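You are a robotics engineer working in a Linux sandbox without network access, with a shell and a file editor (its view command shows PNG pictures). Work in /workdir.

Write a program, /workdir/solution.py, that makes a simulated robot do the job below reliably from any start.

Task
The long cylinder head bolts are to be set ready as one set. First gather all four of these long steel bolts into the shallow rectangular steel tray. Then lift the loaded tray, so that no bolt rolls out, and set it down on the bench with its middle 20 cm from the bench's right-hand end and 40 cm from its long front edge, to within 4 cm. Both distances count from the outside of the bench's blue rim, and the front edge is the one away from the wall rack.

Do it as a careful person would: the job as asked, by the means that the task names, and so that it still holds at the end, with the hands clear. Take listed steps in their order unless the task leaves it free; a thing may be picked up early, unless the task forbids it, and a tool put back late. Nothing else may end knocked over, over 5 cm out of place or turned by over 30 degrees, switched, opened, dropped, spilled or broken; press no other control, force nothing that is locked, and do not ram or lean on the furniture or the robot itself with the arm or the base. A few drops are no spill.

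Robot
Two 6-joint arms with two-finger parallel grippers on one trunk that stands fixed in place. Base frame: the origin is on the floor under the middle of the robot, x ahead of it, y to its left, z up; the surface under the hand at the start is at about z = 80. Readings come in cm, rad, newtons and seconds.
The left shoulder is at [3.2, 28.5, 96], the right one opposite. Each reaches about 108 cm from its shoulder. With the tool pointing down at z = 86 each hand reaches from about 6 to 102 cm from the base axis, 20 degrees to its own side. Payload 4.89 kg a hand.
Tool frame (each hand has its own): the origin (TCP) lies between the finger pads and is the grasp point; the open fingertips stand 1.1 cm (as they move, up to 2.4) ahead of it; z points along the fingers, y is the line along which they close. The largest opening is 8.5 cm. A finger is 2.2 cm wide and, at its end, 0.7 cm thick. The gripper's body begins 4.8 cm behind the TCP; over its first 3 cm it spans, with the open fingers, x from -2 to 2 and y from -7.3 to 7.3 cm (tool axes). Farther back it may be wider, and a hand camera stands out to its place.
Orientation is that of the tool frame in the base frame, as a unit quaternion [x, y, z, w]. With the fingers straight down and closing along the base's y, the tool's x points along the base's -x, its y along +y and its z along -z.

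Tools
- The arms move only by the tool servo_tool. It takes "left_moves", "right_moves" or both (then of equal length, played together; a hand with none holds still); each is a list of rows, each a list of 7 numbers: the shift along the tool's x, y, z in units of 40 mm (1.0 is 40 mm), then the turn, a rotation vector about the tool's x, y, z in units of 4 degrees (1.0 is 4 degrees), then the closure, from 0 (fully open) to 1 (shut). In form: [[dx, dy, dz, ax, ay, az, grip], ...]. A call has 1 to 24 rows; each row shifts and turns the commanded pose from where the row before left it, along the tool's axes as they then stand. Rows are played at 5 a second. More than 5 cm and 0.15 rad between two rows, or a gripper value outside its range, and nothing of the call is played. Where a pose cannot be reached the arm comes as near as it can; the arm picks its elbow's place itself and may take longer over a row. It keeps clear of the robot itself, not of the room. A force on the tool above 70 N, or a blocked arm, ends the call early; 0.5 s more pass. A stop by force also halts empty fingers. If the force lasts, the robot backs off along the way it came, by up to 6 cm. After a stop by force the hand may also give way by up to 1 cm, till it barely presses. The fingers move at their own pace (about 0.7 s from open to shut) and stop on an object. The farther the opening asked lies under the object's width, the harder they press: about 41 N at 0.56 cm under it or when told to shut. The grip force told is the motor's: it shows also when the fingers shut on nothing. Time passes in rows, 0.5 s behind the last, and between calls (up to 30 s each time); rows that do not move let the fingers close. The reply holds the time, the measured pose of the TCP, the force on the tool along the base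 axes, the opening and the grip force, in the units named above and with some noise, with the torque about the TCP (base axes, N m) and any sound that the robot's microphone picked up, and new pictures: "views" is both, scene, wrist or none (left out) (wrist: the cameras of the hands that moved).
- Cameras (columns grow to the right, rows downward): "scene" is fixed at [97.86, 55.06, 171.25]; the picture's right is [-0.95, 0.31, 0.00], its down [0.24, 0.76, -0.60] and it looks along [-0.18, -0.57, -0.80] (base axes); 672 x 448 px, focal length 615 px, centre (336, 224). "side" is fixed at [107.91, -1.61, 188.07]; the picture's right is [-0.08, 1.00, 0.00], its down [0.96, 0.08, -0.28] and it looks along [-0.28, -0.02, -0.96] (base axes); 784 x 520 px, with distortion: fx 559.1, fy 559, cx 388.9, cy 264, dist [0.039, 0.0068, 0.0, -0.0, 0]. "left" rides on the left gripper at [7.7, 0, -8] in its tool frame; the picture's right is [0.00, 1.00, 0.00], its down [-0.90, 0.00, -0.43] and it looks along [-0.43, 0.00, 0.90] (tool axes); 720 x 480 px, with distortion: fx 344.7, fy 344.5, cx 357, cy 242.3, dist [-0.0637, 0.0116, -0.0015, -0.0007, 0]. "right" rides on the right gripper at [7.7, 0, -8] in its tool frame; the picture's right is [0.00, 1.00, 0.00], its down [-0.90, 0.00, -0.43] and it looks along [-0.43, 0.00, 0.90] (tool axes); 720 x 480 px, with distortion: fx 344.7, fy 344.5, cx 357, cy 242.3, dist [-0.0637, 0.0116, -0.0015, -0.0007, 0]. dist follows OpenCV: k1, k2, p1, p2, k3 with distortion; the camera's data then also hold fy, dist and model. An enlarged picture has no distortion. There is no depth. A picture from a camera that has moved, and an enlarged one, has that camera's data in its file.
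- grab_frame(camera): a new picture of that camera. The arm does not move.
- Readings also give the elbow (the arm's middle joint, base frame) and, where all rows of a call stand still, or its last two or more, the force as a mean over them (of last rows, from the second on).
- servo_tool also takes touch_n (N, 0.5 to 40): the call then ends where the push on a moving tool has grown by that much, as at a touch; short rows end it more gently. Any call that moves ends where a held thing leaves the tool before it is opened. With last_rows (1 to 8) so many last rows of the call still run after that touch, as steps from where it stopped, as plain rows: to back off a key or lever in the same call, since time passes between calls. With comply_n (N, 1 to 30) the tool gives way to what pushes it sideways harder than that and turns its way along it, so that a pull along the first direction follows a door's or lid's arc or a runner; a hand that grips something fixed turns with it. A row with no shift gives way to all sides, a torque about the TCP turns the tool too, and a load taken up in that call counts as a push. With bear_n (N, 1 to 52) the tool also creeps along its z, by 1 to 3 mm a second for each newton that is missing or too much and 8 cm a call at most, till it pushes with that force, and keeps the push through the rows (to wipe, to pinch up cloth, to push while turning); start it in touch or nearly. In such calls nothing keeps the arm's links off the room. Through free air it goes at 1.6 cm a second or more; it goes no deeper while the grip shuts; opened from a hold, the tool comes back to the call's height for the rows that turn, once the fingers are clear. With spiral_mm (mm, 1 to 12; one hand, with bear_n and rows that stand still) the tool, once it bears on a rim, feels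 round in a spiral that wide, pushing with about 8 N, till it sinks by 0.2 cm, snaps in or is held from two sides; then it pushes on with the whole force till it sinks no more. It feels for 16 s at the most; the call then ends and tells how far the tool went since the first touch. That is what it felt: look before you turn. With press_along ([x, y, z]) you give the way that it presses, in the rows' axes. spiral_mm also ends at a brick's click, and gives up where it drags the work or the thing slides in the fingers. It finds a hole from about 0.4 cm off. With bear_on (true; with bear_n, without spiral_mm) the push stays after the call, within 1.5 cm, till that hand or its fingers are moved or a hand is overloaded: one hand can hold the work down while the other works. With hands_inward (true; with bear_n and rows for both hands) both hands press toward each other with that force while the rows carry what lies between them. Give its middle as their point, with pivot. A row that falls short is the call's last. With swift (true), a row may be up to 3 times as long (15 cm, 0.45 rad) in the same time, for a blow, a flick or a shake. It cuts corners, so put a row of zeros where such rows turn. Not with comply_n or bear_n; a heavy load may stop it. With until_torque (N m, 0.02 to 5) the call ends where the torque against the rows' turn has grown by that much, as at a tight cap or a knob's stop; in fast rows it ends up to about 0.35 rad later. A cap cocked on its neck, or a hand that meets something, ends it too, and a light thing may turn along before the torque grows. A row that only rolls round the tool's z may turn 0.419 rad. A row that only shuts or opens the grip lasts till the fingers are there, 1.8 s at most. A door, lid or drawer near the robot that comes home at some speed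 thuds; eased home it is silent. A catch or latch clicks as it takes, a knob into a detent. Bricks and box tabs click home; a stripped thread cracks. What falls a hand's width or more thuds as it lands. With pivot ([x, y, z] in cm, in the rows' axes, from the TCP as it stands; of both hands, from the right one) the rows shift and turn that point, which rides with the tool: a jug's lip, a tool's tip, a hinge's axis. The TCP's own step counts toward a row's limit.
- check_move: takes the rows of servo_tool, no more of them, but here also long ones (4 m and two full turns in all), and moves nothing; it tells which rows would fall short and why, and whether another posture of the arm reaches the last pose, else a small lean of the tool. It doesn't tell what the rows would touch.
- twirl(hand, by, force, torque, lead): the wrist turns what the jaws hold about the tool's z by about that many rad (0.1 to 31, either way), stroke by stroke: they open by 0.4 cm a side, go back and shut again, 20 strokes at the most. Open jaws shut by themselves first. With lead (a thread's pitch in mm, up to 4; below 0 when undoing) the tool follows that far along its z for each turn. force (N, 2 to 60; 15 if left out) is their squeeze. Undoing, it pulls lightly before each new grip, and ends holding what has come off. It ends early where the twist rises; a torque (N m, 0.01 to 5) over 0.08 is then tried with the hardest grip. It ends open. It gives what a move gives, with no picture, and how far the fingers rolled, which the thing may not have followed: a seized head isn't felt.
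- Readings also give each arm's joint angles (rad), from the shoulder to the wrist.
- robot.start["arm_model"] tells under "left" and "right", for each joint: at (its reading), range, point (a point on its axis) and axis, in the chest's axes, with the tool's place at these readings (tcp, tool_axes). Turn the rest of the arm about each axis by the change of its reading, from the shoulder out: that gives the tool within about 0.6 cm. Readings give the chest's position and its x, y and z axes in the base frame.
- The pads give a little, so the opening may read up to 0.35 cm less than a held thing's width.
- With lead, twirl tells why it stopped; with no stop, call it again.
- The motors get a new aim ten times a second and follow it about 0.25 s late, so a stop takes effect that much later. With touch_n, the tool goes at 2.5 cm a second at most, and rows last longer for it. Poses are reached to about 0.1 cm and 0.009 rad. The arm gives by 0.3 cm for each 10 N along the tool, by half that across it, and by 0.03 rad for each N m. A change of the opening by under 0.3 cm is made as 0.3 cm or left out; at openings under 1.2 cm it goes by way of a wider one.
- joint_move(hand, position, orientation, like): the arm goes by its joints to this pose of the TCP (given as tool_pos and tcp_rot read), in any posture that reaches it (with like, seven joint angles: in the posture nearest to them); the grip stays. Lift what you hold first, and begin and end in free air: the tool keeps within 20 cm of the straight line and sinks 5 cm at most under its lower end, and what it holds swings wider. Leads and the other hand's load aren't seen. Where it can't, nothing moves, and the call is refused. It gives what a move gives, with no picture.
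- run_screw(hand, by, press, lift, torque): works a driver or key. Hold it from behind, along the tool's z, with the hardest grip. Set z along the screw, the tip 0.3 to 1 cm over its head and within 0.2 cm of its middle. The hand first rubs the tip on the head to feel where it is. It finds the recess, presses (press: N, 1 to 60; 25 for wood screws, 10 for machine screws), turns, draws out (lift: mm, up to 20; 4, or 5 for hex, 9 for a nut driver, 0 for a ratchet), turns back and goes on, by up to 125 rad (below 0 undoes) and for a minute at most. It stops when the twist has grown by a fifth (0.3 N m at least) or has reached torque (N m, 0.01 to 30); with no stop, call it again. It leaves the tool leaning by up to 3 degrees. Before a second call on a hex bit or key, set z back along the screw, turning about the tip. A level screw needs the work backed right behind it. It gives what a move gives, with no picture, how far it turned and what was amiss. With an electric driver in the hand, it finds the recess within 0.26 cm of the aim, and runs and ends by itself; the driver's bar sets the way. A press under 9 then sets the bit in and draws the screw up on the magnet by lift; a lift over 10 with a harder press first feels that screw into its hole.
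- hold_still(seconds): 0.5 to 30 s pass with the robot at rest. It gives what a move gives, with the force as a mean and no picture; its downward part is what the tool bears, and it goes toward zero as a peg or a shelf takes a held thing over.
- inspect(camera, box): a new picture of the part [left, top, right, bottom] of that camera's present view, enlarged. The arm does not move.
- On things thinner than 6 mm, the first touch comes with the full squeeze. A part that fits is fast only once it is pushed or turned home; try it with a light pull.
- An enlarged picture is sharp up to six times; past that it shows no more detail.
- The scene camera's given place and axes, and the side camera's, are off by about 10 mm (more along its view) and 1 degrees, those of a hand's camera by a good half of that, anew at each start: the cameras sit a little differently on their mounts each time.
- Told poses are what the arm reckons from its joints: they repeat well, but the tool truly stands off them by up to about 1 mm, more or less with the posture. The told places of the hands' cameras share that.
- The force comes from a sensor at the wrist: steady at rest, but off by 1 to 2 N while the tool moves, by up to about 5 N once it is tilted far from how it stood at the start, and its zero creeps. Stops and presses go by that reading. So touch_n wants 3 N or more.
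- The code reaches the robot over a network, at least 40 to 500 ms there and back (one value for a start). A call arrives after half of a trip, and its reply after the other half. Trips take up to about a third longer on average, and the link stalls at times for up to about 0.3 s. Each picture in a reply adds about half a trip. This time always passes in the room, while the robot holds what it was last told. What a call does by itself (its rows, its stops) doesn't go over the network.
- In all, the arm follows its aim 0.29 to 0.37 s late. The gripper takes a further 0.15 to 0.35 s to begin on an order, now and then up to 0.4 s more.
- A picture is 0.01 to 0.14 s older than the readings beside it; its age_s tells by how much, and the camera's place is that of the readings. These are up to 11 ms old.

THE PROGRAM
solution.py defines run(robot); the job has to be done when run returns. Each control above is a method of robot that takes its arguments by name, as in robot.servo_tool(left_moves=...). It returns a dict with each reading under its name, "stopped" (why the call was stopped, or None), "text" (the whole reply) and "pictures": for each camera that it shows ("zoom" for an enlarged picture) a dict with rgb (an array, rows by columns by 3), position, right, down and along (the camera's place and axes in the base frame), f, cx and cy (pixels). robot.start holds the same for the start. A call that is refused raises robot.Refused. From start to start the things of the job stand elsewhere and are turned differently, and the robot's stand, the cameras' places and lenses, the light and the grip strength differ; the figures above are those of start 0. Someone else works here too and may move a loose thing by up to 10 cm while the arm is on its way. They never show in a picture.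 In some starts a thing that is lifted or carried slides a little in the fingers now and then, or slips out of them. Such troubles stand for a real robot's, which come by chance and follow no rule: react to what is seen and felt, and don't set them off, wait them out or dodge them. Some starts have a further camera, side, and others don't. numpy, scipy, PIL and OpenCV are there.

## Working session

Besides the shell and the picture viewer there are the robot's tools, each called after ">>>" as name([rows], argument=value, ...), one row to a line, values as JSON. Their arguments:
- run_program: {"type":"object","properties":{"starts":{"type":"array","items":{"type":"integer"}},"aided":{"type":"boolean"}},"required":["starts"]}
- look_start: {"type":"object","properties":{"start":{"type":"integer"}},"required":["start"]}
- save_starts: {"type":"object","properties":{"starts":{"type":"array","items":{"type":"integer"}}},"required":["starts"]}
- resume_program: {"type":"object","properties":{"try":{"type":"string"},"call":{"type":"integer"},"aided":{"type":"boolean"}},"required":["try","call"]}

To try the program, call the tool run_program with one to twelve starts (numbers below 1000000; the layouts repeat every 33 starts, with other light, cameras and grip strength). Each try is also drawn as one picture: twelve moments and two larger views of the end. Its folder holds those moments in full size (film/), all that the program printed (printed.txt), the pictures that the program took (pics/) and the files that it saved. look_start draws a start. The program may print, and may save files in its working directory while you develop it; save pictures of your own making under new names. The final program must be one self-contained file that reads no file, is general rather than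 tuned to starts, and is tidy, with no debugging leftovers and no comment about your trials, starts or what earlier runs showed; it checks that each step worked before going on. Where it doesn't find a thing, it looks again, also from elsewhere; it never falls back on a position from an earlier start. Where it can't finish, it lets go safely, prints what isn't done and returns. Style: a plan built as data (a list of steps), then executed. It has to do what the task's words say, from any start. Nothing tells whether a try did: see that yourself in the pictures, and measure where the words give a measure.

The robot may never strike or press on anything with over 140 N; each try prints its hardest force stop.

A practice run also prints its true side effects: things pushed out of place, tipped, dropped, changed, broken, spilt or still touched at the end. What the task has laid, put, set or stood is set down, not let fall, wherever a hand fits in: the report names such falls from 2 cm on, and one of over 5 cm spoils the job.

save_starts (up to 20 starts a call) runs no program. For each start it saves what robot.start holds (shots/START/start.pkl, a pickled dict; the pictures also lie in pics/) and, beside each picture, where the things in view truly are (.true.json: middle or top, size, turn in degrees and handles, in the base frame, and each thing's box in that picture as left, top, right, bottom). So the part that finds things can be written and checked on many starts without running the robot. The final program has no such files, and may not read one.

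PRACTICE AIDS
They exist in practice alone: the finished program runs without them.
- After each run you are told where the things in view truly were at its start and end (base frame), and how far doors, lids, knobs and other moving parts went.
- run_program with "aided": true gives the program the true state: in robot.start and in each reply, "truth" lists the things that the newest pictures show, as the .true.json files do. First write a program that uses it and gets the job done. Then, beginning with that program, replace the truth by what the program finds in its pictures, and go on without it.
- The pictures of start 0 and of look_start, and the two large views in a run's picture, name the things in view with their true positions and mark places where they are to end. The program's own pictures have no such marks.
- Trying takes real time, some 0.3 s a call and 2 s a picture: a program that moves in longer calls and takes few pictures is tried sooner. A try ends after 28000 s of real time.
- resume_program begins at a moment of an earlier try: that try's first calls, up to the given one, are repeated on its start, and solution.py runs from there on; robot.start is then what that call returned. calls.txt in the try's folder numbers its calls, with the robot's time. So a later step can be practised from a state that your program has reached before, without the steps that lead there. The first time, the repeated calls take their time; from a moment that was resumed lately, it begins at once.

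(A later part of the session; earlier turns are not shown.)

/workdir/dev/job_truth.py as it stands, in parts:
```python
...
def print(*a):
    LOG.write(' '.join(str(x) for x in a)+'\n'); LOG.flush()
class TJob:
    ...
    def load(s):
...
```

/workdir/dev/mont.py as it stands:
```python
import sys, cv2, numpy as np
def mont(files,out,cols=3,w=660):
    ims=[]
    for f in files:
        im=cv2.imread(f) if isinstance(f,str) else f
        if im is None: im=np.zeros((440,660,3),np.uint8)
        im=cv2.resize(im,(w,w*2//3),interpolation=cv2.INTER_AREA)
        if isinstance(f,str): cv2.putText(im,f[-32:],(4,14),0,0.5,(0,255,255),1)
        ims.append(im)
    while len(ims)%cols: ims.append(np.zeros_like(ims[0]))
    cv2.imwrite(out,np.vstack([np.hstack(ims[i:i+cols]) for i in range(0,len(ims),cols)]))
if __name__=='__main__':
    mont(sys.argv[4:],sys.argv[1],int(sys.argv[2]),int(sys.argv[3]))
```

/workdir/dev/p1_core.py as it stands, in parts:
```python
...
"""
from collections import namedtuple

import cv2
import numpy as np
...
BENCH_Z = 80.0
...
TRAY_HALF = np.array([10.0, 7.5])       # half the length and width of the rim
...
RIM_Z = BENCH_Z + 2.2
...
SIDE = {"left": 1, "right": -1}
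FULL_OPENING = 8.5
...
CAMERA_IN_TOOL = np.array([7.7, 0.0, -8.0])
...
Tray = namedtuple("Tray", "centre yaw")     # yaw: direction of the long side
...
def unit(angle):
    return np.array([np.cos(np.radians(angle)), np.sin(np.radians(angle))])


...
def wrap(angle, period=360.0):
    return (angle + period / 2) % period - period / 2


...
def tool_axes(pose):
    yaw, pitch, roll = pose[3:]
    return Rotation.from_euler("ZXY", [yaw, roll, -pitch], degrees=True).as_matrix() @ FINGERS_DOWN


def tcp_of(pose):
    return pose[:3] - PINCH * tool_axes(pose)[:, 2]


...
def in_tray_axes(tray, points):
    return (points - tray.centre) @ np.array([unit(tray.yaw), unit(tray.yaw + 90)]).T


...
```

```bash
cd /workdir; cat > dev/t4.py <<'E'
import pickle,glob,sys,numpy as np
for run in sorted(glob.glob('runs/007_*')):
    last=None; out=[]
    for f in sorted(glob.glob(run+'/v*.pkl')):
        d=pickle.load(open(f,'rb'))
        if d['tag']=='lifted': break
        c=np.array(d['tray']['centre'])
        if last is not None and np.linalg.norm(c-last)>.4: out.append((f[-14:],last,c))
        last=c
    if out: print(run,out)
for run,rng in (('runs/007_start18',range(25,38)),('runs/007_start16',range(13,24))):
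    fs=sorted(glob.glob(run+'/v*.pkl'))
    for i in rng:
        d=pickle.load(open(fs[i],'rb')); print(fs[i][-16:],d['reading']['time_s'],d['pose'].round(1),[(b['centre'],b['yaw']) for b in d['bolts'] if b['centre'][0]<76][:1])
E
python3 dev/t4.py
```

```text
t18/v26_lift.pkl 119.7 [ 71.5 -16.6  84.   19.3  -0.4  -0.1] [([68.7, -19.2, 80.7], 15.0)]
v27_overview.pkl 124.1 [ 76.7   4.1 111.2   0.    3.   -7.5] [([68.7, -19.2, 80.7], 15.0)]
t18/v28_bolt.pkl 127.8 [ 68.6 -18.8  88.  -75.    0.   -0. ] [([68.7, -19.2, 80.7], 15.0)]
t18/v29_lift.pkl 135.9 [ 68.6 -18.8  84.  -74.9  -0.   -0. ] [([66.6, -19.8, 80.7], 15.0)]
18/v30_short.pkl 140.3 [ 81.2   7.4  84.  -91.   -0.   -0.1] [([66.6, -19.8, 80.7], 15.0)]
t18/v31_over.pkl 142.1 [ 81.1   3.3  84.  -91.   -0.   -0.1] [([66.6, -19.8, 80.7], 15.0)]
8/v32_loaded.pkl 150.3 [ 81.   -1.2 103.  -91.   -5.7   9. ] [([66.6, -19.8, 80.7], 15.0)]
t18/v33_bolt.pkl 153.1 [ 66.5 -19.4  88.  -75.    0.    0. ] [([66.6, -19.8, 80.7], 15.0)]
t18/v34_lift.pkl 161.3 [ 66.5 -19.4  84.  -75.    0.   -0. ] [([64.3, -20.4, 80.7], 15.0)]
18/v35_short.pkl 165.8 [ 81.2   7.4  84.  -90.9   0.   -0.1] [([64.3, -20.4, 80.7], 15.0)]
t18/v36_over.pkl 167.8 [ 81.1   3.3  84.  -90.9   0.   -0.1] [([64.3, -20.4, 80.7], 15.0)]
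8/v37_loaded.pkl 175.7 [ 80.9  -1.2 103.  -91.   -5.8   9. ] [([64.3, -20.4, 80.7], 15.0)]
t18/v38_bolt.pkl 178.7 [ 64.2 -20.   88.  -75.    0.    0. ] [([64.3, -20.4, 80.7], 15.0)]
16/v14_short.pkl 48.8 [87.9  4.5 84.2 -0.1 10.   0. ] [([73.5, 4.0, 80.7], -90.0)]
t16/v15_over.pkl 50.4 [91.9  4.5 84.2  0.1 10.   0. ] [([73.5, 4.0, 80.7], -90.0)]
6/v16_loaded.pkl 58.2 [ 89.7  11.7 103.4   0.    8.6  -7.3] [([73.5, 4.0, 80.7], -90.0)]
t16/v17_bolt.pkl 60.6 [73.9  4.  88.   0.  10.   0. ] [([73.5, 4.0, 80.7], -90.0)]
t16/v18_lift.pkl 68.5 [73.9  4.  84.2 -0.   9.9 -0.1] [([72.9, 2.4, 80.7], -7.0)]
v19_overview.pkl 72.1 [ 76.8   4.1 111.2   0.    3.   -7.5] [([72.9, 2.4, 80.7], -7.0)]
t16/v20_bolt.pkl 75.9 [73.   2.8 88.  83.1 10.   0.1] [([72.9, 2.4, 80.7], -7.0)]
t16/v21_lift.pkl 83.9 [73.   2.8 84.2 83.  10.   0.1] [([70.6, 2.7, 80.7], -7.0)]
16/v22_short.pkl 88.6 [87.9  7.3 84.2  0.1  9.9  0.1] [([70.6, 2.7, 80.7], -7.0)]
t16/v23_over.pkl 90.4 [91.9  7.3 84.2  0.   9.9  0. ] [([70.6, 2.7, 80.7], -7.0)]
6/v24_loaded.pkl 98.5 [ 89.7  11.7 103.4   0.    8.7  -7.3] [([70.6, 2.7, 80.7], -7.0)]
```

```bash
cd /workdir; cat > dev/p3_view.py <<'E'


# ---------------------------------------------------------------- cameras

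class Grid:
    """A square of the level plane, sampled in rows along its yaw and columns across it."""

    def __init__(self, centre, half, cell, yaw=0.0):
        self.centre, self.cell, self.yaw = np.asarray(centre, float), cell, yaw
        self.middle = int(round(half / cell))
        self.size = 2 * self.middle + 1

    def point(self, row, column):
        along, across = ((np.asarray(i, float) - self.middle) * self.cell for i in (row, column))
        return self.centre + along[..., None] * unit(self.yaw) + across[..., None] * unit(self.yaw + 90)

    def points(self):
        return self.point(*np.indices((self.size, self.size)))


class View:
    """A hand camera's picture with its place, corrected by the camera's mounting error."""

    def __init__(self, picture, mount, pose, opening, holding=False):
        self.picture = picture
        self.remount(mount)
        self.clear = np.zeros(picture["rgb"].shape[:2], np.uint8)
        self.clear[3:-3, 3:-3] = 255
        for shape in hand_shapes(opening, holding):
            outline = self.pixels(tcp_of(pose) + np.array(shape) @ tool_axes(pose).T, distorted=False)
            cv2.fillConvexPoly(self.clear, cv2.convexHull(outline.astype(np.int32)), 0)

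    def remount(self, mount):
        told = np.array([self.picture[axis] for axis in ("right", "down", "along")])
        self.position = self.picture["position"] + mount[:3] @ told
        self.axes = Rotation.from_rotvec(mount[3:], degrees=True).as_matrix() @ told

    def rays(self, points):
        return (points - self.position) @ self.axes.T

    def on_bench(self, rays):
        directions = rays @ self.axes
        return self.position[:2] + directions[:, :2] * (BENCH_Z - self.position[2]) / directions[:, 2:]

    def pixels(self, points, distorted=True):
        rays = self.rays(points)
        depth = np.maximum(rays[..., 2], 0.01)
        x, y = rays[..., 0] / depth, rays[..., 1] / depth
        if distorted:
            x, y = np.clip(x, -1.5, 1.5), np.clip(y, -1.5, 1.5)
            k1, k2, p1, p2, k3 = self.picture.get("dist", np.zeros(5))
            r2 = x * x + y * y
            scale = 1 + r2 * (k1 + r2 * (k2 + r2 * k3))
            x, y = (x * scale + 2 * p1 * x * y + p2 * (r2 + 2 * x * x),
                    y * scale + 2 * p2 * x * y + p1 * (r2 + 2 * y * y))
        focal = self.picture["f"]
        return np.stack([self.picture["cx"] + focal * x,
                         self.picture["cy"] + self.picture.get("fy", focal) * y], axis=-1)

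    def from_above(self, grid, z):
        """The picture mapped onto a grid at height z, and which of its cells are in sight."""
        points = np.dstack([grid.points(), np.full((grid.size, grid.size), z)])
        where = self.pixels(points).astype(np.float32)
        pixels_per_cell = self.picture["f"] * grid.cell / (self.position[2] - z)
        rgb = blur(self.picture["rgb"].astype(np.float32), max(0.3, 0.35 * pixels_per_cell))
        return (cv2.remap(rgb, where, None, cv2.INTER_LINEAR, borderMode=cv2.BORDER_REPLICATE),
                cv2.remap(self.clear, where, None, cv2.INTER_NEAREST) > 0)


def hand_shapes(opening, holding):
    """Corner points, in tool axes, of the parts that hide the bench from the hand's camera."""
    inner, tip = opening / 2 - 0.2, 2.6 - 1.3 * (opening / FULL_OPENING) ** 2
    fingers = [[(x, side * y, z) for x in (-1.3, 1.3) for y in (inner, inner + 1.7) for z in (tip, -3)]
               for side in (-1, 1)]
    links = [[(x, side * y, z) for x in (-2, 2)
              for y, z in ((inner, tip - 4), (inner + 3, tip - 4), (inner - 1, -5.5), (8, -5.5))]
             for side in (-1, 1)]
    bolt = [[(x, y, z) for x in (-9, 9) for y in (-0.9, 0.9) for z in (1.3, 2.4)]]
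    return fingers + links + (bolt if holding else [])


def blur(image, sigma):
    return cv2.GaussianBlur(image, (0, 0), sigma)


def log_brightness(rgb):
    return np.log(rgb.mean(axis=2) + 12)


def peak_offset(before, peak, after):
    """Where between its neighbours a sampled peak really lies."""
    return float(np.clip(0.5 * (before - after) / min(before - 2 * peak + after, -1e-9), -0.5, 0.5))


def matching_spots(first, second, grid, search):
    """Pairs of places at which two views show the same patch of the bench's pattern."""
    maps, seen = [], np.ones((grid.size, grid.size), bool)
    for view in (first, second):
        rgb, in_sight = view.from_above(grid, BENCH_Z)
        detail = blur(log_brightness(rgb), 1.0) - blur(log_brightness(rgb), 4.0)
        maps.append(detail / np.sqrt(blur(detail ** 2, 8.0) + 1e-5))
        seen &= in_sight & (rgb[..., 0] > rgb[..., 1])
    half, wide, pairs = 22, 22 + search, []
    for row in range(wide, grid.size - wide, 24):
        for column in range(wide, grid.size - wide, 24):
            around = np.s_[row - wide:row + wide + 1, column - wide:column + wide + 1]
            if not seen[around].all():
                continue
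            patch = maps[0][row - half:row + half + 1, column - half:column + half + 1]
            likeness = cv2.matchTemplate(maps[1][around], patch, cv2.TM_CCOEFF_NORMED)
            i, j = np.unravel_index(likeness.argmax(), likeness.shape)
            if likeness[i, j] > 0.5 and 0 < i < 2 * search and 0 < j < 2 * search:
                shift = (i + peak_offset(*likeness[i - 1:i + 2, j]) - search,
                         j + peak_offset(*likeness[i, j - 1:j + 2]) - search)
                pairs.append([[*grid.point(row, column), BENCH_Z],
                              [*grid.point(row + shift[0], column + shift[1]), BENCH_Z]])
    pairs = np.reshape(pairs, (-1, 2, 3))
    return first.rays(pairs[:, 0]), second.rays(pairs[:, 1])


def calibrate(views):
    """The camera's mounting error that makes the views agree on the bench, or None."""
    grid = Grid(np.mean([view.position[:2] for view in views], axis=0), 34, 0.1)
    neighbours = list(zip(views, views[1:]))
    mount = np.zeros(6)

    def misfits(guess):
        for view in views:
            view.remount(guess)
        return np.concatenate([a.on_bench(rays_a) - b.on_bench(rays_b) for a, b, rays_a, rays_b in matches])

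    for pairs, search in ((neighbours[:1], 8), (neighbours, 8), (neighbours + [(views[0], views[-1])], 4)):
        matches = [(a, b, *matching_spots(a, b, grid, search)) for a, b in pairs]
        for scale in (0.3, 0.05):
            mount = least_squares(lambda m: np.append(misfits(m), 0.08 * m), mount,
                                  loss="cauchy", f_scale=scale).x
        errors = np.linalg.norm(misfits(mount), axis=1)
    agreeing = np.count_nonzero(errors < 0.15)
    return mount if agreeing > max(40, 0.6 * len(errors)) else None
E
cat > dev/data.py <<'E'
import pickle,glob,sys,os,time,numpy as np,cv2
src=''.join(open(f'/workdir/dev/{n}.py').read() for n in ('p1_core','p2_plan','p3_view','p4_find') if os.path.exists(f'/workdir/dev/{n}.py'))
exec(compile(src,'sol','exec'),globals())
from mont import mont
def load(f): return pickle.load(open(f,'rb'))
def mk(d,mount=np.zeros(6)):
    w=d['reading'][d['arm']+'_gripper_width']
    return View(d['pic'],mount,d['pose'],w,d['tag'] in('lift','short','over') and .7<w<1.3)
RUNS=sorted(glob.glob('/workdir/runs/00[67]_*'))
def mounts(): return pickle.load(open('/workdir/dev/mounts.pkl','rb'))
E
cat > dev/t5.py <<'E'
from data import *
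M={}
for run in RUNS:
    for arm in SIDE:
        ds=[d for d in map(load,sorted(glob.glob(run+'/v*cal.pkl'))) if d['arm']==arm]
        vs=[mk(d) for d in ds]; t=time.time(); m=calibrate(vs); t=time.time()-t
        g=Grid(np.mean([v.position[:2] for v in vs],0),34,.1)
        a,b=matching_spots(vs[0],vs[-1],g,4); e=np.linalg.norm(vs[0].on_bench(a)-vs[-1].on_bench(b),axis=1)
        print(run[-11:],arm,None if m is None else m.round(2),len(e),np.median(e).round(3),round(t,1))
        M[run,arm]=np.zeros(6) if m is None else m
pickle.dump(M,open('mounts.pkl','wb'))
E
cd dev; python3 t5.py; cat > t6.py <<'E'
from data import *
M=mounts(); ims=[]
run=RUNS[4]
for tag in ('cal','bolt','short','wall','loaded','overview'):
    d=load(sorted(glob.glob(run+f'/v*{tag}.pkl'))[-1]); v=mk(d,M[run,d['arm']])
    im=d['pic']['rgb'][...,::-1].copy()
    cs,_=cv2.findContours(v.clear,cv2.RETR_LIST,cv2.CHAIN_APPROX_NONE); cv2.drawContours(im,cs,-1,(0,255,0),1)
    t=d['tray']; c=np.array(t['centre'][:2])
    P=np.array([[*(c+a*10*unit(t['yaw'])+b*7.5*unit(t['yaw']+90)),82.2] for a,b in((1,1),(1,-1),(-1,-1),(-1,1),(1,1))])
    P=np.concatenate([np.linspace(a,b,25) for a,b in zip(P,P[1:])])
    for p in v.pixels(P): cv2.circle(im,tuple(np.round(p).astype(int)),1,(0,0,255),-1)
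    for b in d['bolts']: cv2.circle(im,tuple(v.pixels(np.array(b['centre'])).round().astype(int)),2,(255,0,0),-1)
    ims.append(im)
mont(ims,'m1.png',3,600)
E
python3 t6.py
```

```text
/006_start7 left [-0.53  0.11  0.56  0.66  0.51  0.05] 198 0.056 1.2
/006_start7 right [ 0.16  0.24  0.26 -0.31  0.32  0.74] 138 0.015 1.1
/006_start8 left [-0.02  0.12 -1.22 -0.61 -0.31  1.  ] 194 0.023 1.3
/006_start8 right [ 0.53 -0.54  1.26 -0.3   0.25 -0.77] 124 0.014 1.2
/007_start0 left [ 0.25  0.02  0.18  0.12  0.06 -0.19] 212 0.036 1.2
/007_start0 right [ 0.3   0.14  0.39 -0.52 -0.13  0.17] 138 0.012 1.1
007_start10 left [-0.02 -0.15  1.49 -0.24 -0.15  0.27] 182 0.061 1.2
007_start10 right [0.22 0.19 0.7  0.14 0.48 0.21] 155 0.025 1.0
007_start12 left [ 1.15  0.44 -0.31 -0.16 -0.29 -0.33] 212 0.051 1.1
007_start12 right [-0.34  0.04  0.13 -0.01  0.13  0.21] 150 0.016 1.0
007_start13 left [-0.64 -0.56  0.74  0.36 -0.4   0.5 ] 168 0.025 1.0
007_start13 right [ 0.52 -0.27  0.34 -0.02  0.45 -0.47] 129 0.018 1.0
007_start14 left [ 0.51  0.22 -0.27  0.17 -0.03  0.56] 189 0.027 1.1
007_start14 right [-0.05  0.38  0.34 -0.22 -0.81  0.16] 130 0.017 0.9
007_start16 left [-0.49 -0.03  0.56  0.   -0.43  0.31] 195 0.056 1.1
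007_start16 right [-0.77  0.29 -0.27  0.35  0.2   0.09] 149 0.014 1.0
007_start18 left [-0.19 -0.77 -0.58  0.15 -1.07  0.35] 209 0.035 1.1
007_start18 right [-0.11 -0.17  0.74 -0.1  -0.22 -0.08] 165 0.024 1.0
007_start19 left [-0.24  0.07 -0.63 -0.5  -0.17 -0.57] 160 0.037 1.0
007_start19 right [-0.33  0.24 -0.65  0.3  -0.31 -0.28] 109 0.016 0.9
/007_start2 left [ 0.84  0.44 -1.85  0.01 -0.62  0.55] 201 0.059 1.1
/007_start2 right [-0.22 -0.48  0.24  0.67  0.09  0.05] 103 0.011 1.0
/007_start3 left [ 0.3   0.67  1.92  0.3   0.38 -0.32] 197 0.041 1.2
/007_start3 right [ 0.3   0.01  0.13  0.18  0.43 -0.31] 123 0.015 1.0
/007_start5 left [ 0.04 -0.03  0.6  -0.15 -0.32  0.2 ] 152 0.03 1.0
/007_start5 right [ 0.58  0.25  0.31 -0.35  0.43  0.37] 159 0.021 1.1
/007_start9 left [-0.08  0.09  0.44 -0.3  -0.32  0.44] 179 0.023 1.1
/007_start9 right [ 0.05 -0.05  0.14  0.12  0.12 -0.02] 129 0.018 1.0
```

View /workdir/dev/m1.png

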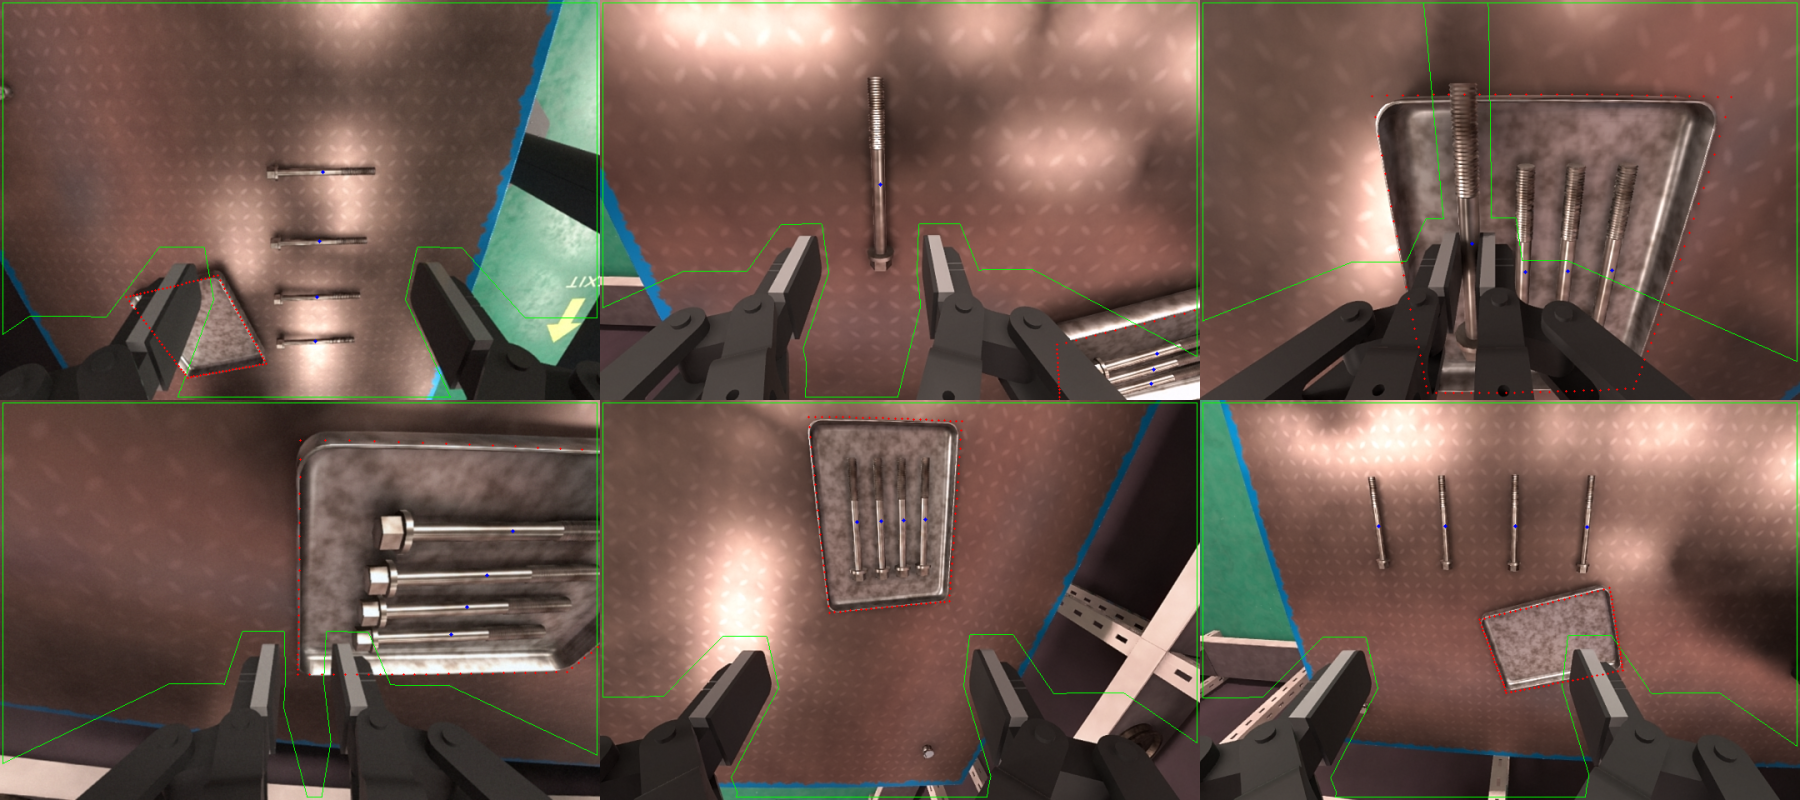

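```bash
cd /workdir/dev; cat > p4_find.py <<'E'


# ---------------------------------------------------------------- finding things

class LineMap:
    """How strongly straight edges of each direction show in a view, seen from above."""

    def __init__(self, view, centre, half, cell, z, sharpness):
        self.grid = Grid(centre, half, cell)
        rgb, in_sight = view.from_above(self.grid, z)
        self.in_sight = cv2.erode(in_sight.astype(np.float32), np.ones((3, 3)))
        redness = np.log((rgb[..., 0] + 12) / (rgb[..., 1] + 12))
        xx = yy = xy = 0.0
        for channel in (log_brightness(rgb), 2 * redness):
            gx, gy = np.gradient(blur(channel, sharpness / cell) - blur(channel, 0.5 / cell), cell)
            xx, yy, xy = xx + gx * gx, yy + gy * gy, xy + gx * gy
        strength = xx + yy + 0.35 ** 2
        self.doubled = np.dstack([(xx - yy) / strength, 2 * xy / strength]).astype(np.float32)

    def turned(self, yaw):
        """A grid along the yaw, with the evidence for lines along it (negative: across it)."""
        grid = Grid(self.grid.centre, self.grid.middle * self.grid.cell, self.grid.cell, yaw)
        turn = cv2.getRotationMatrix2D((grid.middle, grid.middle), -yaw, 1.0)
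        lines = self.doubled @ -unit(2 * yaw).astype(np.float32) * self.in_sight
        return grid, *(cv2.warpAffine(image, turn, lines.shape) for image in (lines, self.in_sight))


def strip_mean(image, cell, length, width, along=0.0, across=0.0):
    """For each cell, the image's mean over a strip that lies at this offset from the cell."""
    size = [2 * int(extent / cell / 2) + 1 for extent in (width, length)]
    shift = np.array([[1, 0, -across / cell], [0, 1, -along / cell]])
    return cv2.warpAffine(cv2.blur(image, size, borderType=cv2.BORDER_CONSTANT), shift, image.shape)


def best_rim(line_map, yaws, reach):
    """The best-fitting rim: its score, the tray, and each side's (evidence, part in sight)."""
    best, cell = (-np.inf, None, None), line_map.grid.cell
    length, width = 2 * TRAY_HALF - 2.5
    for yaw in yaws:
        grid, lines, in_sight = line_map.turned(yaw)
        score, sides = 0.0, []
        for sign, size, outward in ((1, (length, 0), (0, 1)), (1, (length, 0), (0, -1)),
                                    (-1, (0, width), (1, 0)), (-1, (0, width), (-1, 0))):
            rim, beyond = ((TRAY_HALF + offset) * outward for offset in (-0.15, 0.35))
            seen = strip_mean(in_sight, cell, *size, *rim)
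            edge, outside = (sign * strip_mean(lines, cell, *size, *at) / (seen + 0.05) for at in (rim, beyond))
            score = score + (edge - 0.4 * np.maximum(outside, 0) - 0.2) * np.minimum(1, 2.5 * seen)
            sides.append((edge, seen))
        near = slice(grid.middle - int(reach / cell), grid.middle + int(reach / cell) + 1)
        window = score[near, near]
        spot = tuple(np.add(np.unravel_index(window.argmax(), window.shape), near.start))
        if score[spot] > best[0]:
            best = score[spot], Tray(grid.point(*spot), yaw), np.array([[e[spot], s[spot]] for e, s in sides])
    return best


def refine_tray(view, tray, reach=1.0):
    """The tray near where it is thought to be, with the count of sides seen; or (None, 0)."""
    line_map = LineMap(view, tray.centre, 13 + reach, 0.08, RIM_Z, 0.06)
    score, tray, sides = best_rim(line_map, tray.yaw + np.arange(-4, 4.1, 0.5), reach)
    edge, shown = sides[:, 0], sides[:, 1] > 0.25
    refine_tray.debug = score, sides
    if shown[:2].any() and shown[2:].any() and edge[shown].min() > 0.25:
        return tray, int(shown.sum())
    return None, 0


def find_tray(view, around, reach=14.0):
    """The tray, searched for in any direction round a point, or None."""
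    line_map = LineMap(view, around, 13 + 1.4 * reach, 0.2, RIM_Z, 0.12)
    tray, sides = refine_tray(view, best_rim(line_map, range(0, 180, 3), 1.4 * reach)[1])
    return tray if sides >= 3 else None
E
cat > t7.py <<'E'
from data import *
import collections
M=mounts(); S=collections.defaultdict(list); rng=np.random.default_rng(0)
for run in RUNS:
    for f in sorted(glob.glob(run+'/v*.pkl')):
        d=load(f)
        if d['tag'] not in('tray','loaded','short','wall','end','overview') or d['tray']['centre'][2]>81.2: continue
        if d['tag'] in('loaded','short') and rng.random()<.5: continue
        v=mk(d,M[run,d['arm']]); c=np.array(d['tray']['centre'][:2]); yaw=d['tray']['yaw']
        t=time.time()
        if d['tag']=='wall': tr=refine_tray(v,Tray(c+rng.uniform(-.5,.5,2),yaw+1))[0]
        else: tr=find_tray(v,c+rng.uniform(-7,7,2))
        t=time.time()-t; sc,sides=refine_tray.debug
        e=(np.nan,)*3 if tr is None else (*(tr.centre-c),wrap(tr.yaw-yaw,180))
        S[d['tag']].append((*e,sides[sides[:,1]>.25,0].min(),sc,t))
        if tr is None or np.hypot(*e[:2])>.4 or abs(e[2])>1.6: print(f[14:],np.round(e,2),round(sc,2),sides.round(2).tolist().__repr__()[:0],[(round(float(a),2),round(float(b),2)) for a,b in sides])
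for k,v in S.items():
    v=np.array(v); print(k,len(v),'rms',np.sqrt(np.nanmean(v[:,:3]**2,0)).round(2),'max',np.nanmax(abs(v[:,:3]),0).round(2),'edge min/med',v[:,3].min().round(2),np.median(v[:,3]).round(2),'score',v[:,4].min().round(2),'t',v[:,5].mean().round(2))
E
python3 t7.py 2>&1 | tail -40
```

```text
007_start12/v28_loaded.pkl [-0.28 -0.3   0.  ] 2.31  [(0.86, 1.0), (0.87, 1.0), (0.89, 1.0), (0.86, 1.0)]
007_start13/v30_wall.pkl [ 0.39 -0.22 -1.  ] 0.99  [(0.0, 0.0), (0.91, 0.82), (0.24, 0.05), (0.81, 0.98)]
007_start14/v07_overview.pkl [-0.45  0.12  1.  ] 0.97  [(0.79, 0.69), (0.71, 0.96), (-0.0, 0.0), (0.68, 1.0)]
007_start14/v21_short.pkl [-0.16 -0.53  1.5 ] 1.4  [(0.78, 0.45), (0.75, 0.55), (-0.0, 0.0), (0.7, 0.79)]
007_start14/v29_wall.pkl [-0.34  0.28  1.  ] 0.98  [(0.44, 0.81), (0.81, 0.42), (0.02, 0.15), (0.79, 1.0)]
007_start14/v34_wall.pkl [ 0.03 -0.16  2.5 ] 0.98  [(0.67, 0.8), (0.76, 0.39), (0.26, 0.17), (0.65, 1.0)]
007_start14/v39_wall.pkl [-0.36  0.26  0.  ] 0.97  [(0.34, 0.81), (0.79, 0.42), (0.09, 0.12), (0.78, 1.0)]
007_start16/v46_wall.pkl [nan nan nan] 0.91  [(0.83, 0.64), (0.74, 1.0), (0.63, 0.09), (-0.0, 0.0)]
007_start18/v07_overview.pkl [-0.48 -0.06  0.  ] 1.83  [(0.82, 1.0), (0.81, 1.0), (0.76, 1.0), (0.86, 1.0)]
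007_start18/v11_short.pkl [-0.06 -1.    0.  ] 1.67  [(0.88, 0.68), (0.82, 0.54), (-0.0, 0.0), (0.76, 0.8)]
007_start18/v16_short.pkl [-0.13 -0.97  1.  ] 1.63  [(0.86, 0.63), (0.81, 0.51), (-0.0, 0.0), (0.74, 0.8)]
007_start18/v21_short.pkl [-0.03 -0.94  0.  ] 1.67  [(0.88, 0.53), (0.86, 0.61), (-0.0, 0.0), (0.73, 0.8)]
007_start18/v27_overview.pkl [-1.14 -0.15  0.5 ] 1.88  [(0.64, 1.0), (0.87, 1.0), (0.79, 1.0), (0.78, 1.0)]
007_start18/v35_short.pkl [0.21 0.64 2.  ] 1.23  [(0.83, 0.44), (0.75, 0.67), (0.73, 1.0), (-0.0, 0.0)]
007_start18/v40_short.pkl [0.03 0.61 1.  ] 1.23  [(0.87, 0.44), (0.67, 0.66), (0.72, 1.0), (-0.0, 0.0)]
007_start18/v45_short.pkl [0.07 0.6  1.  ] 1.24  [(0.87, 0.44), (0.74, 0.66), (0.73, 1.0), (-0.0, 0.0)]
007_start19/v07_overview.pkl [-0.1  -0.55  0.  ] 1.87  [(0.79, 1.0), (0.84, 1.0), (0.83, 1.0), (0.56, 1.0)]
007_start19/v26_short.pkl [-0.37 -0.16  0.  ] 1.48  [(0.6, 0.52), (0.89, 0.72), (0.85, 0.83), (-0.0, 0.0)]
007_start2/v07_overview.pkl [-0.39 -0.19  0.  ] 1.44  [(0.83, 1.0), (0.61, 0.47), (0.7, 0.68), (0.49, 1.0)]
007_start2/v13_loaded.pkl [-0.62 -0.54  0.  ] 1.96  [(0.81, 1.0), (0.91, 1.0), (0.86, 1.0), (0.78, 1.0)]
007_start2/v16_short.pkl [ 0.07 -0.55  2.  ] 1.47  [(0.73, 0.52), (0.8, 0.42), (-0.0, 0.0), (0.83, 0.81)]
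007_start2/v23_loaded.pkl [-0.64 -0.54  0.  ] 2.0  [(0.84, 1.0), (0.91, 1.0), (0.85, 1.0), (0.79, 1.0)]
007_start2/v28_loaded.pkl [-0.57 -0.52  0.  ] 1.99  [(0.82, 1.0), (0.89, 1.0), (0.88, 1.0), (0.88, 1.0)]
007_start2/v29_wall.pkl [-0.59  0.68  2.  ] 1.08  [(0.62, 0.64), (0.37, 0.43), (0.64, 0.83), (0.48, 0.27)]
007_start3/v07_overview.pkl [-1.21 -0.51  0.  ] 1.72  [(0.52, 1.0), (0.88, 1.0), (0.75, 1.0), (0.74, 1.0)]
007_start3/v11_short.pkl [nan nan nan] 0.75  [(-0.01, 0.0), (0.03, 0.78), (0.68, 0.31), (0.8, 0.61)]
007_start3/v16_overview.pkl [ 0.02 -0.42  0.  ] 2.1  [(0.84, 1.0), (0.89, 1.0), (0.79, 1.0), (0.78, 1.0)]
007_start3/v24_short.pkl [-0.42 -0.12  0.  ] 1.23  [(0.31, 0.4), (0.82, 0.46), (0.84, 0.79), (-0.0, 0.0)]
007_start5/v47_wall.pkl [ 0.04 -0.52  0.5 ] 1.61  [(0.8, 0.33), (0.85, 0.73), (0.62, 1.0), (0.7, 0.22)]
007_start9/v07_overview.pkl [-1.21  0.17  0.5 ] 1.94  [(0.64, 1.0), (0.89, 1.0), (0.78, 1.0), (0.84, 1.0)]
007_start9/v11_short.pkl [nan nan nan] 0.29  [(0.0, 0.0), (0.04, 0.89), (0.75, 0.43), (-0.0, 0.0)]
007_start9/v16_short.pkl [nan nan nan] 0.9  [(0.7, 0.5), (0.0, 0.0), (0.85, 0.64), (-0.0, 0.0)]
007_start9/v26_short.pkl [0.47 0.34 0.  ] 1.12  [(0.68, 0.58), (0.86, 0.86), (0.85, 0.83), (-0.0, 0.0)]
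007_start9/v28_loaded.pkl [-0.84  0.12  0.5 ] 1.8  [(0.6, 1.0), (0.92, 1.0), (0.87, 1.0), (0.71, 1.0)]
overview 23 rms [0.63 0.28 0.76] max [1.3  0.79 1.5 ] edge min/med 0.49 0.65 score 0.97 t 0.55
tray 17 rms [0.32 0.19 0.71] max [0.84 0.35 1.5 ] edge min/med 0.56 0.79 score 1.5 t 0.56
short 38 rms [0.3  0.42 0.84] max [1.02 1.   2.  ] edge min/med 0.03 0.72 score 0.29 t 0.55
loaded 33 rms [0.32 0.21 0.63] max [0.84 0.54 1.5 ] edge min/med 0.55 0.81 score 1.52 t 0.56
wall 34 rms [0.21 0.26 0.82] max [0.59 0.68 2.5 ] edge min/med 0.19 0.77 score 0.91 t 0.15
end 16 rms [0.17 0.14 0.38] max [0.3  0.34 0.5 ] edge min/med 0.68 0.79 score 1.64 t 0.54
```

```bash
cd /workdir/dev; cat > t8.py <<'E'
from data import *
M=mounts(); ims=[]
for n in ('007_start9/v07_overview','007_start9/v28_loaded','007_start2/v23_loaded','007_start18/v11_short','007_start3/v11_short','007_start9/v16_short','007_start2/v29_wall','007_start14/v34_wall'):
    f='/workdir/runs/'+n+'.pkl'; d=load(f); v=mk(d,M[os.path.dirname(f),d['arm']])
    g=Grid(d['tray']['centre'][:2],12,.05,d['tray']['yaw']); rgb,ok=v.from_above(g,82.2)
    im=(255*(rgb/255)**.75)[...,::-1].astype(np.uint8).copy(); im[~ok]//=3
    for a in (-1,1):
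        for t in range(-120,121,40):
            cv2.circle(im,(240+t,240+a*200),1,(0,255,0),-1); cv2.circle(im,(240+a*150,240+t),1,(0,255,0),-1)
    cam=in_tray_axes(Tray(g.centre,g.yaw),v.position[:2]); cv2.putText(im,f'cam r{cam[0]:.0f} c{cam[1]:.0f} h{v.position[2]-80:.0f}',(5,15),0,.5,(0,255,255),1)
    ims.append(im[:,40:440])
cv2.imwrite('m1.png',np.vstack([np.hstack(ims[:4]),np.hstack(ims[4:])]))
E
python3 t8.py
```

```text
(no output)
```

View /workdir/dev/m1.png

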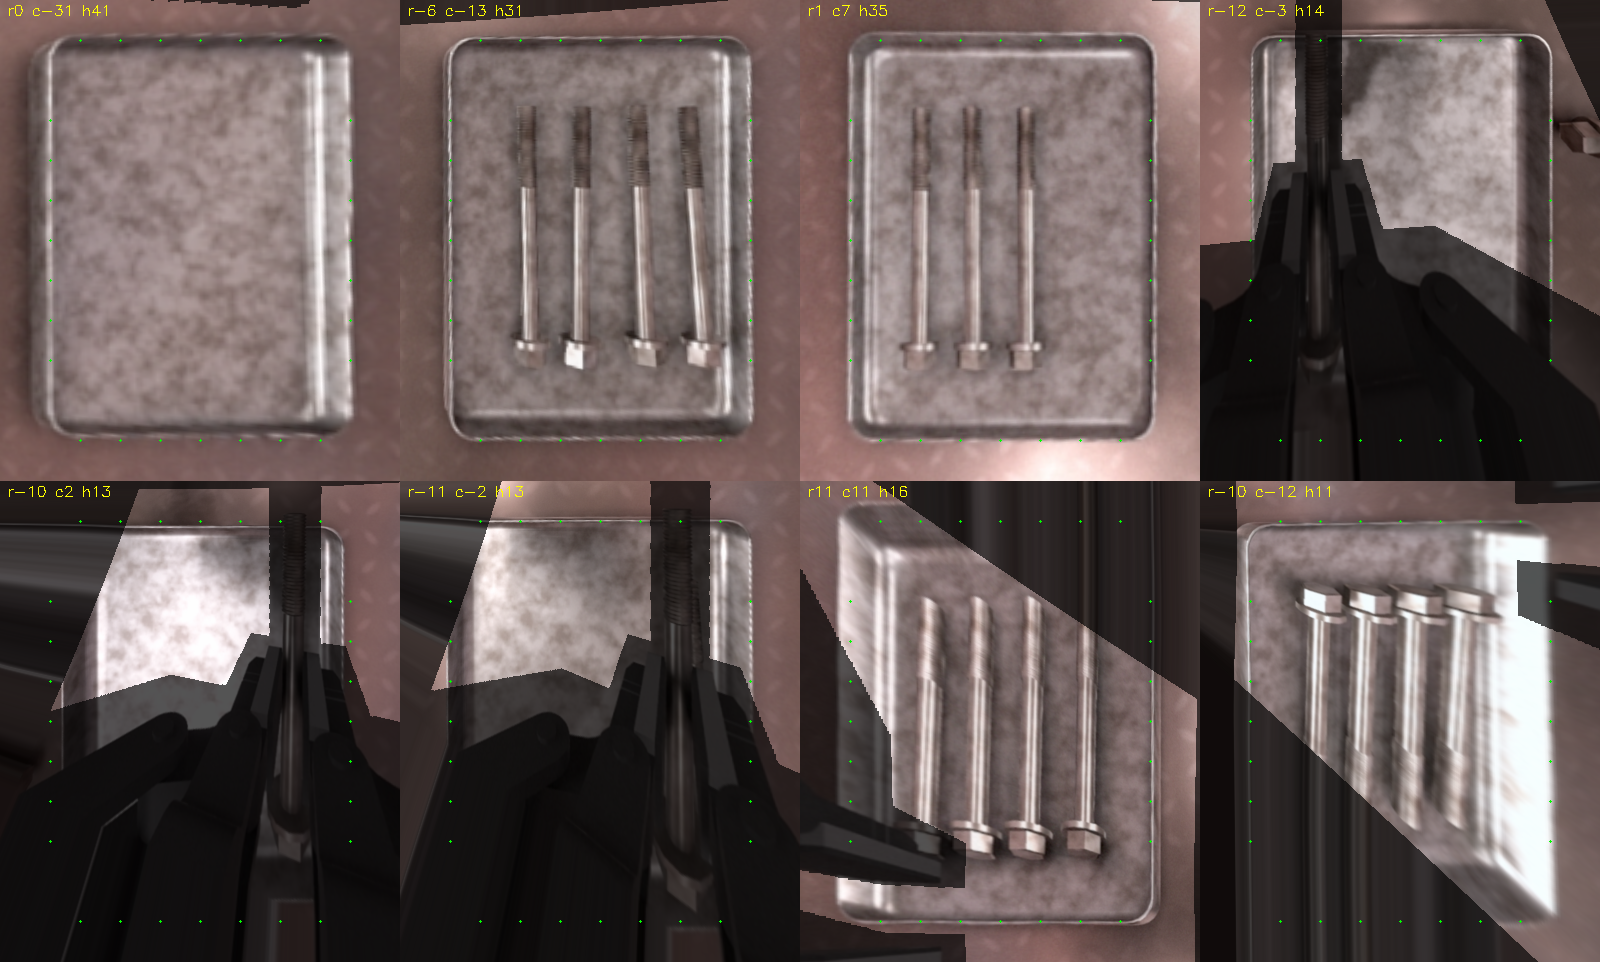

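```bash
cd /workdir/dev; python3 - <<'E'
p=open('p3_view.py').read()
p=p.replace("""        seen &= in_sight & (rgb[..., 0] > rgb[..., 1])
""","""        tint = blur(redness(rgb), 3.0)
        seen &= in_sight & (tint > BARE * np.median(tint[in_sight]))
""").replace("def peak_offset","BARE=0.6\ndef redness(rgb):\n    return np.log((rgb[..., 0] + 12) / (rgb[..., 1] + 12))\n\n\ndef peak_offset")
p=p.replace("if not seen[around].all():","if seen[around].mean() < 0.95:")
open('p3_view.py','w').write(p)
E
cat > t9.py <<'E'
from data import *
import data
M0=mounts(); M={}
for run in RUNS:
    for arm in ['left','right']:
        ds=[d for d in map(load,sorted(glob.glob(run+'/v*cal.pkl'))) if d['arm']==arm]
        vs=[mk(d) for d in ds]; m=calibrate(vs); M[run,arm]=m
        if arm=='right': continue
        g=Grid(np.mean([v.position[:2] for v in vs],0),34,.1)
        a,b=matching_spots(vs[0],vs[-1],g,4); e=np.linalg.norm(vs[0].on_bench(a)-vs[-1].on_bench(b),axis=1)
        near=mk(load(sorted(glob.glob(run+'/v*bolt.pkl'))[0]),m)
        a,b=matching_spots(vs[0],near,g,6); e2=vs[0].on_bench(a)-near.on_bench(b)
        m2=calibrate(vs[::-1]+[near])
        print(run[-8:],m.round(2),len(e),np.median(e).round(3),'near',len(e2),np.median(e2,0).round(2),'d',(m2-m).round(2))
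pickle.dump(M,open('mounts.pkl','wb'))
E
python3 t9.py
```

```text
6_start7 [-0.53  0.1   0.58  0.67  0.51  0.04] 197 0.054 near 60 [-0.11 -0.01] d [ 0.08  0.02  0.01  0.05  0.18 -0.47]
6_start8 [ 0.01  0.12 -1.25 -0.58 -0.27  0.91] 173 0.019 near 61 [ 0.15 -0.09] d [-0.01 -0.07  0.58  0.12  0.18 -0.54]
7_start0 [ 0.25 -0.02  0.22  0.16  0.07 -0.13] 185 0.037 near 47 [-0.03 -0.04] d [-0.06 -0.04  0.06  0.03 -0.08  0.09]
_start10 [-0.03 -0.14  1.42 -0.2  -0.18  0.15] 137 0.029 near 46 [0.03 0.  ] d [ 0.04  0.01 -0.57  0.08 -0.08 -0.15]
_start12 [ 1.18  0.43 -0.3  -0.11 -0.24 -0.46] 194 0.041 near 67 [-0.07 -0.02] d [-0.   -0.02 -0.17  0.03 -0.08  0.14]
_start13 [-0.62 -0.56  0.75  0.38 -0.37  0.43] 141 0.024 near 46 [-0.07  0.19] d [ 0.1   0.01 -0.4   0.07  0.06 -0.17]
_start14 [ 0.56  0.2  -0.23  0.23  0.07  0.4 ] 151 0.018 near 43 [0.06 0.05] d [ 0.01  0.02  0.25 -0.    0.12 -0.32]
_start16 [-0.45 -0.04  0.56  0.05 -0.36  0.16] 165 0.047 near 49 [-0.06  0.09] d [ 0.1  -0.01 -0.16  0.12  0.16 -0.44]
_start18 [-0.18 -0.77 -0.61  0.15 -1.06  0.35] 190 0.031 near 88 [ 0.09 -0.06] d [-0.05  0.11  0.15 -0.11  0.03 -0.41]
_start19 [-0.18  0.07 -0.69 -0.45 -0.09 -0.73] 132 0.027 near 42 [-0.18 -0.05] d [ 0.01 -0.03 -0.5   0.01 -0.17  0.5 ]
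7_start2 [ 0.82  0.38 -1.85  0.12 -0.63  0.48] 147 0.035 near 49 [-0.    0.23] d [-0.02 -0.1   0.84  0.11  0.25 -0.46]
7_start3 [ 0.35  0.69  1.83  0.37  0.45 -0.63] 146 0.027 near 44 [-0.15 -0.04] d [ 0.02 -0.01 -0.54 -0.08 -0.26  0.83]
7_start5 [ 0.04 -0.03  0.63 -0.15 -0.32  0.19] 125 0.023 near 54 [0.06 0.12] d [ 0.11  0.04 -0.24  0.07  0.15 -0.47]
7_start9 [-0.08  0.08  0.46 -0.29 -0.33  0.48] 181 0.021 near 53 [ 0.09 -0.03] d [ 0.01 -0.04  0.3   0.1   0.15 -0.49]
```

```bash
cd /workdir/dev; cat > t10.py <<'E'
from data import *
rng=np.random.default_rng(1)
CAM=np.array([[0,1,0],[-.903,0,-.43],[-.43,0,.903]])
def view(pose,mount,noise=0):
    pose=np.array(pose,float)+noise*rng.normal(size=6)*[.05,.05,.05,.05,.05,.05]
    R=tool_axes(pose); ax=CAM@R.T
    pic=dict(position=tcp_of(pose)+R@CAMERA_IN_TOOL,right=ax[0],down=ax[1],along=ax[2],f=344.7,cx=357,cy=242,rgb=np.zeros((480,720,3),np.uint8))
    return View(pic,mount,pose,8.5)
P=np.array([[x,y,80.] for x in np.arange(52,105,3.) for y in np.arange(-30,45,3.)])
def vis(v):
    u=v.pixels(P).astype(int); ok=(u[:,0]>20)&(u[:,0]<700)&(u[:,1]>20)&(u[:,1]<460); ok[ok]=v.clear[u[ok,1],u[ok,0]]>0; return ok
def trial(poses):
    out=[]
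    for k in range(12):
        m=rng.normal(size=6)*[.45,.45,.8,.35,.35,.4]
        T=[view(p,m,1) for p in poses]; V=[view(p,np.zeros(6)) for p in poses]; ms=[]
        for i in range(len(T)):
            for j in range(i):
                ok=vis(T[i])&vis(T[j]); ms.append((V[i],V[j],T[i].rays(P[ok]),T[j].rays(P[ok])))
        def f(g):
            for v in V: v.remount(g)
            return np.append(np.concatenate([a.on_bench(ra)-b.on_bench(rb) for a,b,ra,rb in ms]),.08*g)
        out.append(least_squares(f,np.zeros(6)).x-m)
    return np.sqrt(np.mean(np.square(out),0)).round(2),[len(x[2]) for x in ms]
print(trial([[70,16,106,0,-10,0],[74,15,104,-40,-5,0],[78,14,104,-90,0,0]]))
print(trial([[66,18,104,0,-15,0],[70,16,102,-45,-10,0],[78,12,100,-90,-10,0],[66,8,94,-45,-10,0]]))
print(trial([[62,20,104,0,-15,0],[68,18,102,-45,-15,0],[78,16,100,-90,-10,0],[72,8,94,-90,-20,0],[64,12,92,0,-10,0]]))
print(trial([[64,22,104,0,-15,0],[70,20,102,-45,-15,0],[80,18,100,-90,-15,0],[70,14,92,-135,-15,0],[62,14,92,-45,0,0]]))
print(trial([[66,20,104,0,-20,0],[68,18,102,-45,-15,0],[72,18,96,-90,-15,0],[80,12,100,-150,-20,0],[60,12,94,-20,0,0]]))
print(trial([[66,20,104,0,-20,0],[72,16,100,-45,-20,0],[70,14,92,-90,-20,0],[78,14,102,-135,0,0]]))
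E
python3 t10.py
```

```text
(array([0.43, 0.18, 1.2 , 0.15, 0.62, 1.61]), [211, 206, 196])
(array([0.09, 0.09, 0.18, 0.14, 0.1 , 0.31]), [185, 163, 167, 131, 133, 123])
(array([0.14, 0.12, 0.15, 0.17, 0.19, 0.25]), [144, 135, 144, 95, 100, 113, 105, 103, 92, 75])
(array([0.09, 0.05, 0.12, 0.08, 0.15, 0.19]), [161, 140, 169, 109, 113, 112, 123, 123, 111, 90])
(array([0.11, 0.08, 0.23, 0.1 , 0.14, 0.29]), [152, 122, 138, 118, 143, 133, 141, 158, 116, 111])
(array([0.12, 0.1 , 0.05, 0.14, 0.19, 0.47]), [153, 116, 120, 173, 159, 125])
```

```bash
cd /workdir/dev; python3 - <<'E'
p=open('p3_view.py').read()
a=p.index("BARE=0.6"); b=p.index("def redness")
p=p[:a]+p[b:]
a=p.index("def matching_spots")
p=p[:a]+'''def bench_pattern(view, grid):
    """The fine pattern of the bench's top, and where the bare top is in sight."""
    rgb, in_sight = view.from_above(grid, BENCH_Z)
    detail = blur(log_brightness(rgb), 1.0) - blur(log_brightness(rgb), 4.0)
    tint = blur(redness(rgb), 3.0)
    return detail / np.sqrt(blur(detail ** 2, 8.0) + 1e-5), in_sight & (tint > 0.6 * np.median(tint[in_sight]))


def matching_spots(first, second, grid, search):
    """Pairs of places at which two maps show the same patch of the bench's pattern."""
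    seen = first[1] & second[1]
    half, wide, pairs = 22, 22 + search, []
    for row, column in product(range(wide, grid.size - wide, 24), repeat=2):
        around = np.s_[row - wide:row + wide + 1, column - wide:column + wide + 1]
        if seen[around].mean() < 0.95:
            continue
        patch = first[0][row - half:row + half + 1, column - half:column + half + 1]
        likeness = cv2.matchTemplate(second[0][around], patch, cv2.TM_CCOEFF_NORMED)
        i, j = np.unravel_index(likeness.argmax(), likeness.shape)
        if likeness[i, j] > 0.5 and 0 < i < 2 * search and 0 < j < 2 * search:
            moved = (row + i - search + peak_offset(*likeness[i - 1:i + 2, j]),
                     column + j - search + peak_offset(*likeness[i, j - 1:j + 2]))
            pairs.append([[*grid.point(row, column), BENCH_Z], [*grid.point(*moved), BENCH_Z]])
    return np.reshape(pairs, (-1, 2, 3))


def calibrate(views):
    """The camera's mounting error that makes the views agree on the bench, or None."""
    grid = Grid(np.mean([view.position[:2] for view in views], axis=0), 32, 0.1)
    mount, matches = np.zeros(6), []

    def misfits(guess):
        for view in views:
            view.remount(guess)
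        return np.concatenate([a.on_bench(rays_a) - b.on_bench(rays_b) for a, rays_a, b, rays_b in matches])

    neighbours = list(zip(views, views[1:]))
    for pairs, search in ((neighbours[:2], 8), (neighbours, 8), (list(combinations(views, 2)), 5)):
        maps = {view: bench_pattern(view, grid) for view in set().union(*pairs)}
        matches.clear()
        for a, b in pairs:
            spots = matching_spots(maps[a], maps[b], grid, search)
            matches.append((a, a.rays(spots[:, 0]), b, b.rays(spots[:, 1])))
        for scale in (0.3, 0.07):
            mount = least_squares(lambda guess: np.append(misfits(guess), 0.15 * guess), mount,
                                  loss="cauchy", f_scale=scale).x
        errors = np.linalg.norm(misfits(mount), axis=1)
    calibrate.debug = errors
    return mount if np.count_nonzero(errors < 0.2) > max(100, 0.7 * len(errors)) else None
'''
open('p3_view.py','w').write(p)
p=open('p1_core.py').read()
p=p.replace("from collections import namedtuple\n","from collections import namedtuple\nfrom itertools import combinations, product\n")
open('p1_core.py','w').write(p)
E
cat > t9.py <<'E'
from data import *
M={}
for run in RUNS:
    for arm in ['left','right']:
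        get=lambda tag:[d for d in map(load,sorted(glob.glob(run+f'/v*{tag}.pkl'))) if d['arm']==arm]
        ds=get('cal')+(get('tray')[:1]+get('overview')[:1]+get('bolt')[:2] if arm=='left' else get('end')[-1:]+get('wall')[:1])
        t=time.time(); m=calibrate([mk(d) for d in ds]); M[run,arm]=m; e=calibrate.debug
        if arm=='left' or m is None: print(run[-8:],arm,m.round(2),len(e),np.median(e).round(3),(e<.2).mean().round(2),round(time.time()-t,1))
pickle.dump(M,open('mounts.pkl','wb'))
E
python3 t9.py
```

```text
6_start7 left [-0.46  0.14  0.61  0.69  0.67 -0.38] 2310 0.059 0.88 2.7
6_start8 left [-0.   -0.01 -0.66 -0.34 -0.06  0.2 ] 1632 0.037 0.97 2.3
7_start0 left [ 0.17 -0.04  0.3   0.16 -0.04  0.07] 1670 0.033 0.93 2.3
_start10 left [ 0.06 -0.08  0.84 -0.16 -0.16 -0.14] 1414 0.034 0.97 2.2Traceback (most recent call last):
  File "/workdir/dev/t9.py", line 8, in <module>
    if arm=='left' or m is None: print(run[-8:],arm,m.round(2),len(e),np.median(e).round(3),(e<.2).mean().round(2),round(time.time()-t,1))
                                                    ^^^^^^^
AttributeError: 'NoneType' object has no attribute 'round'
```

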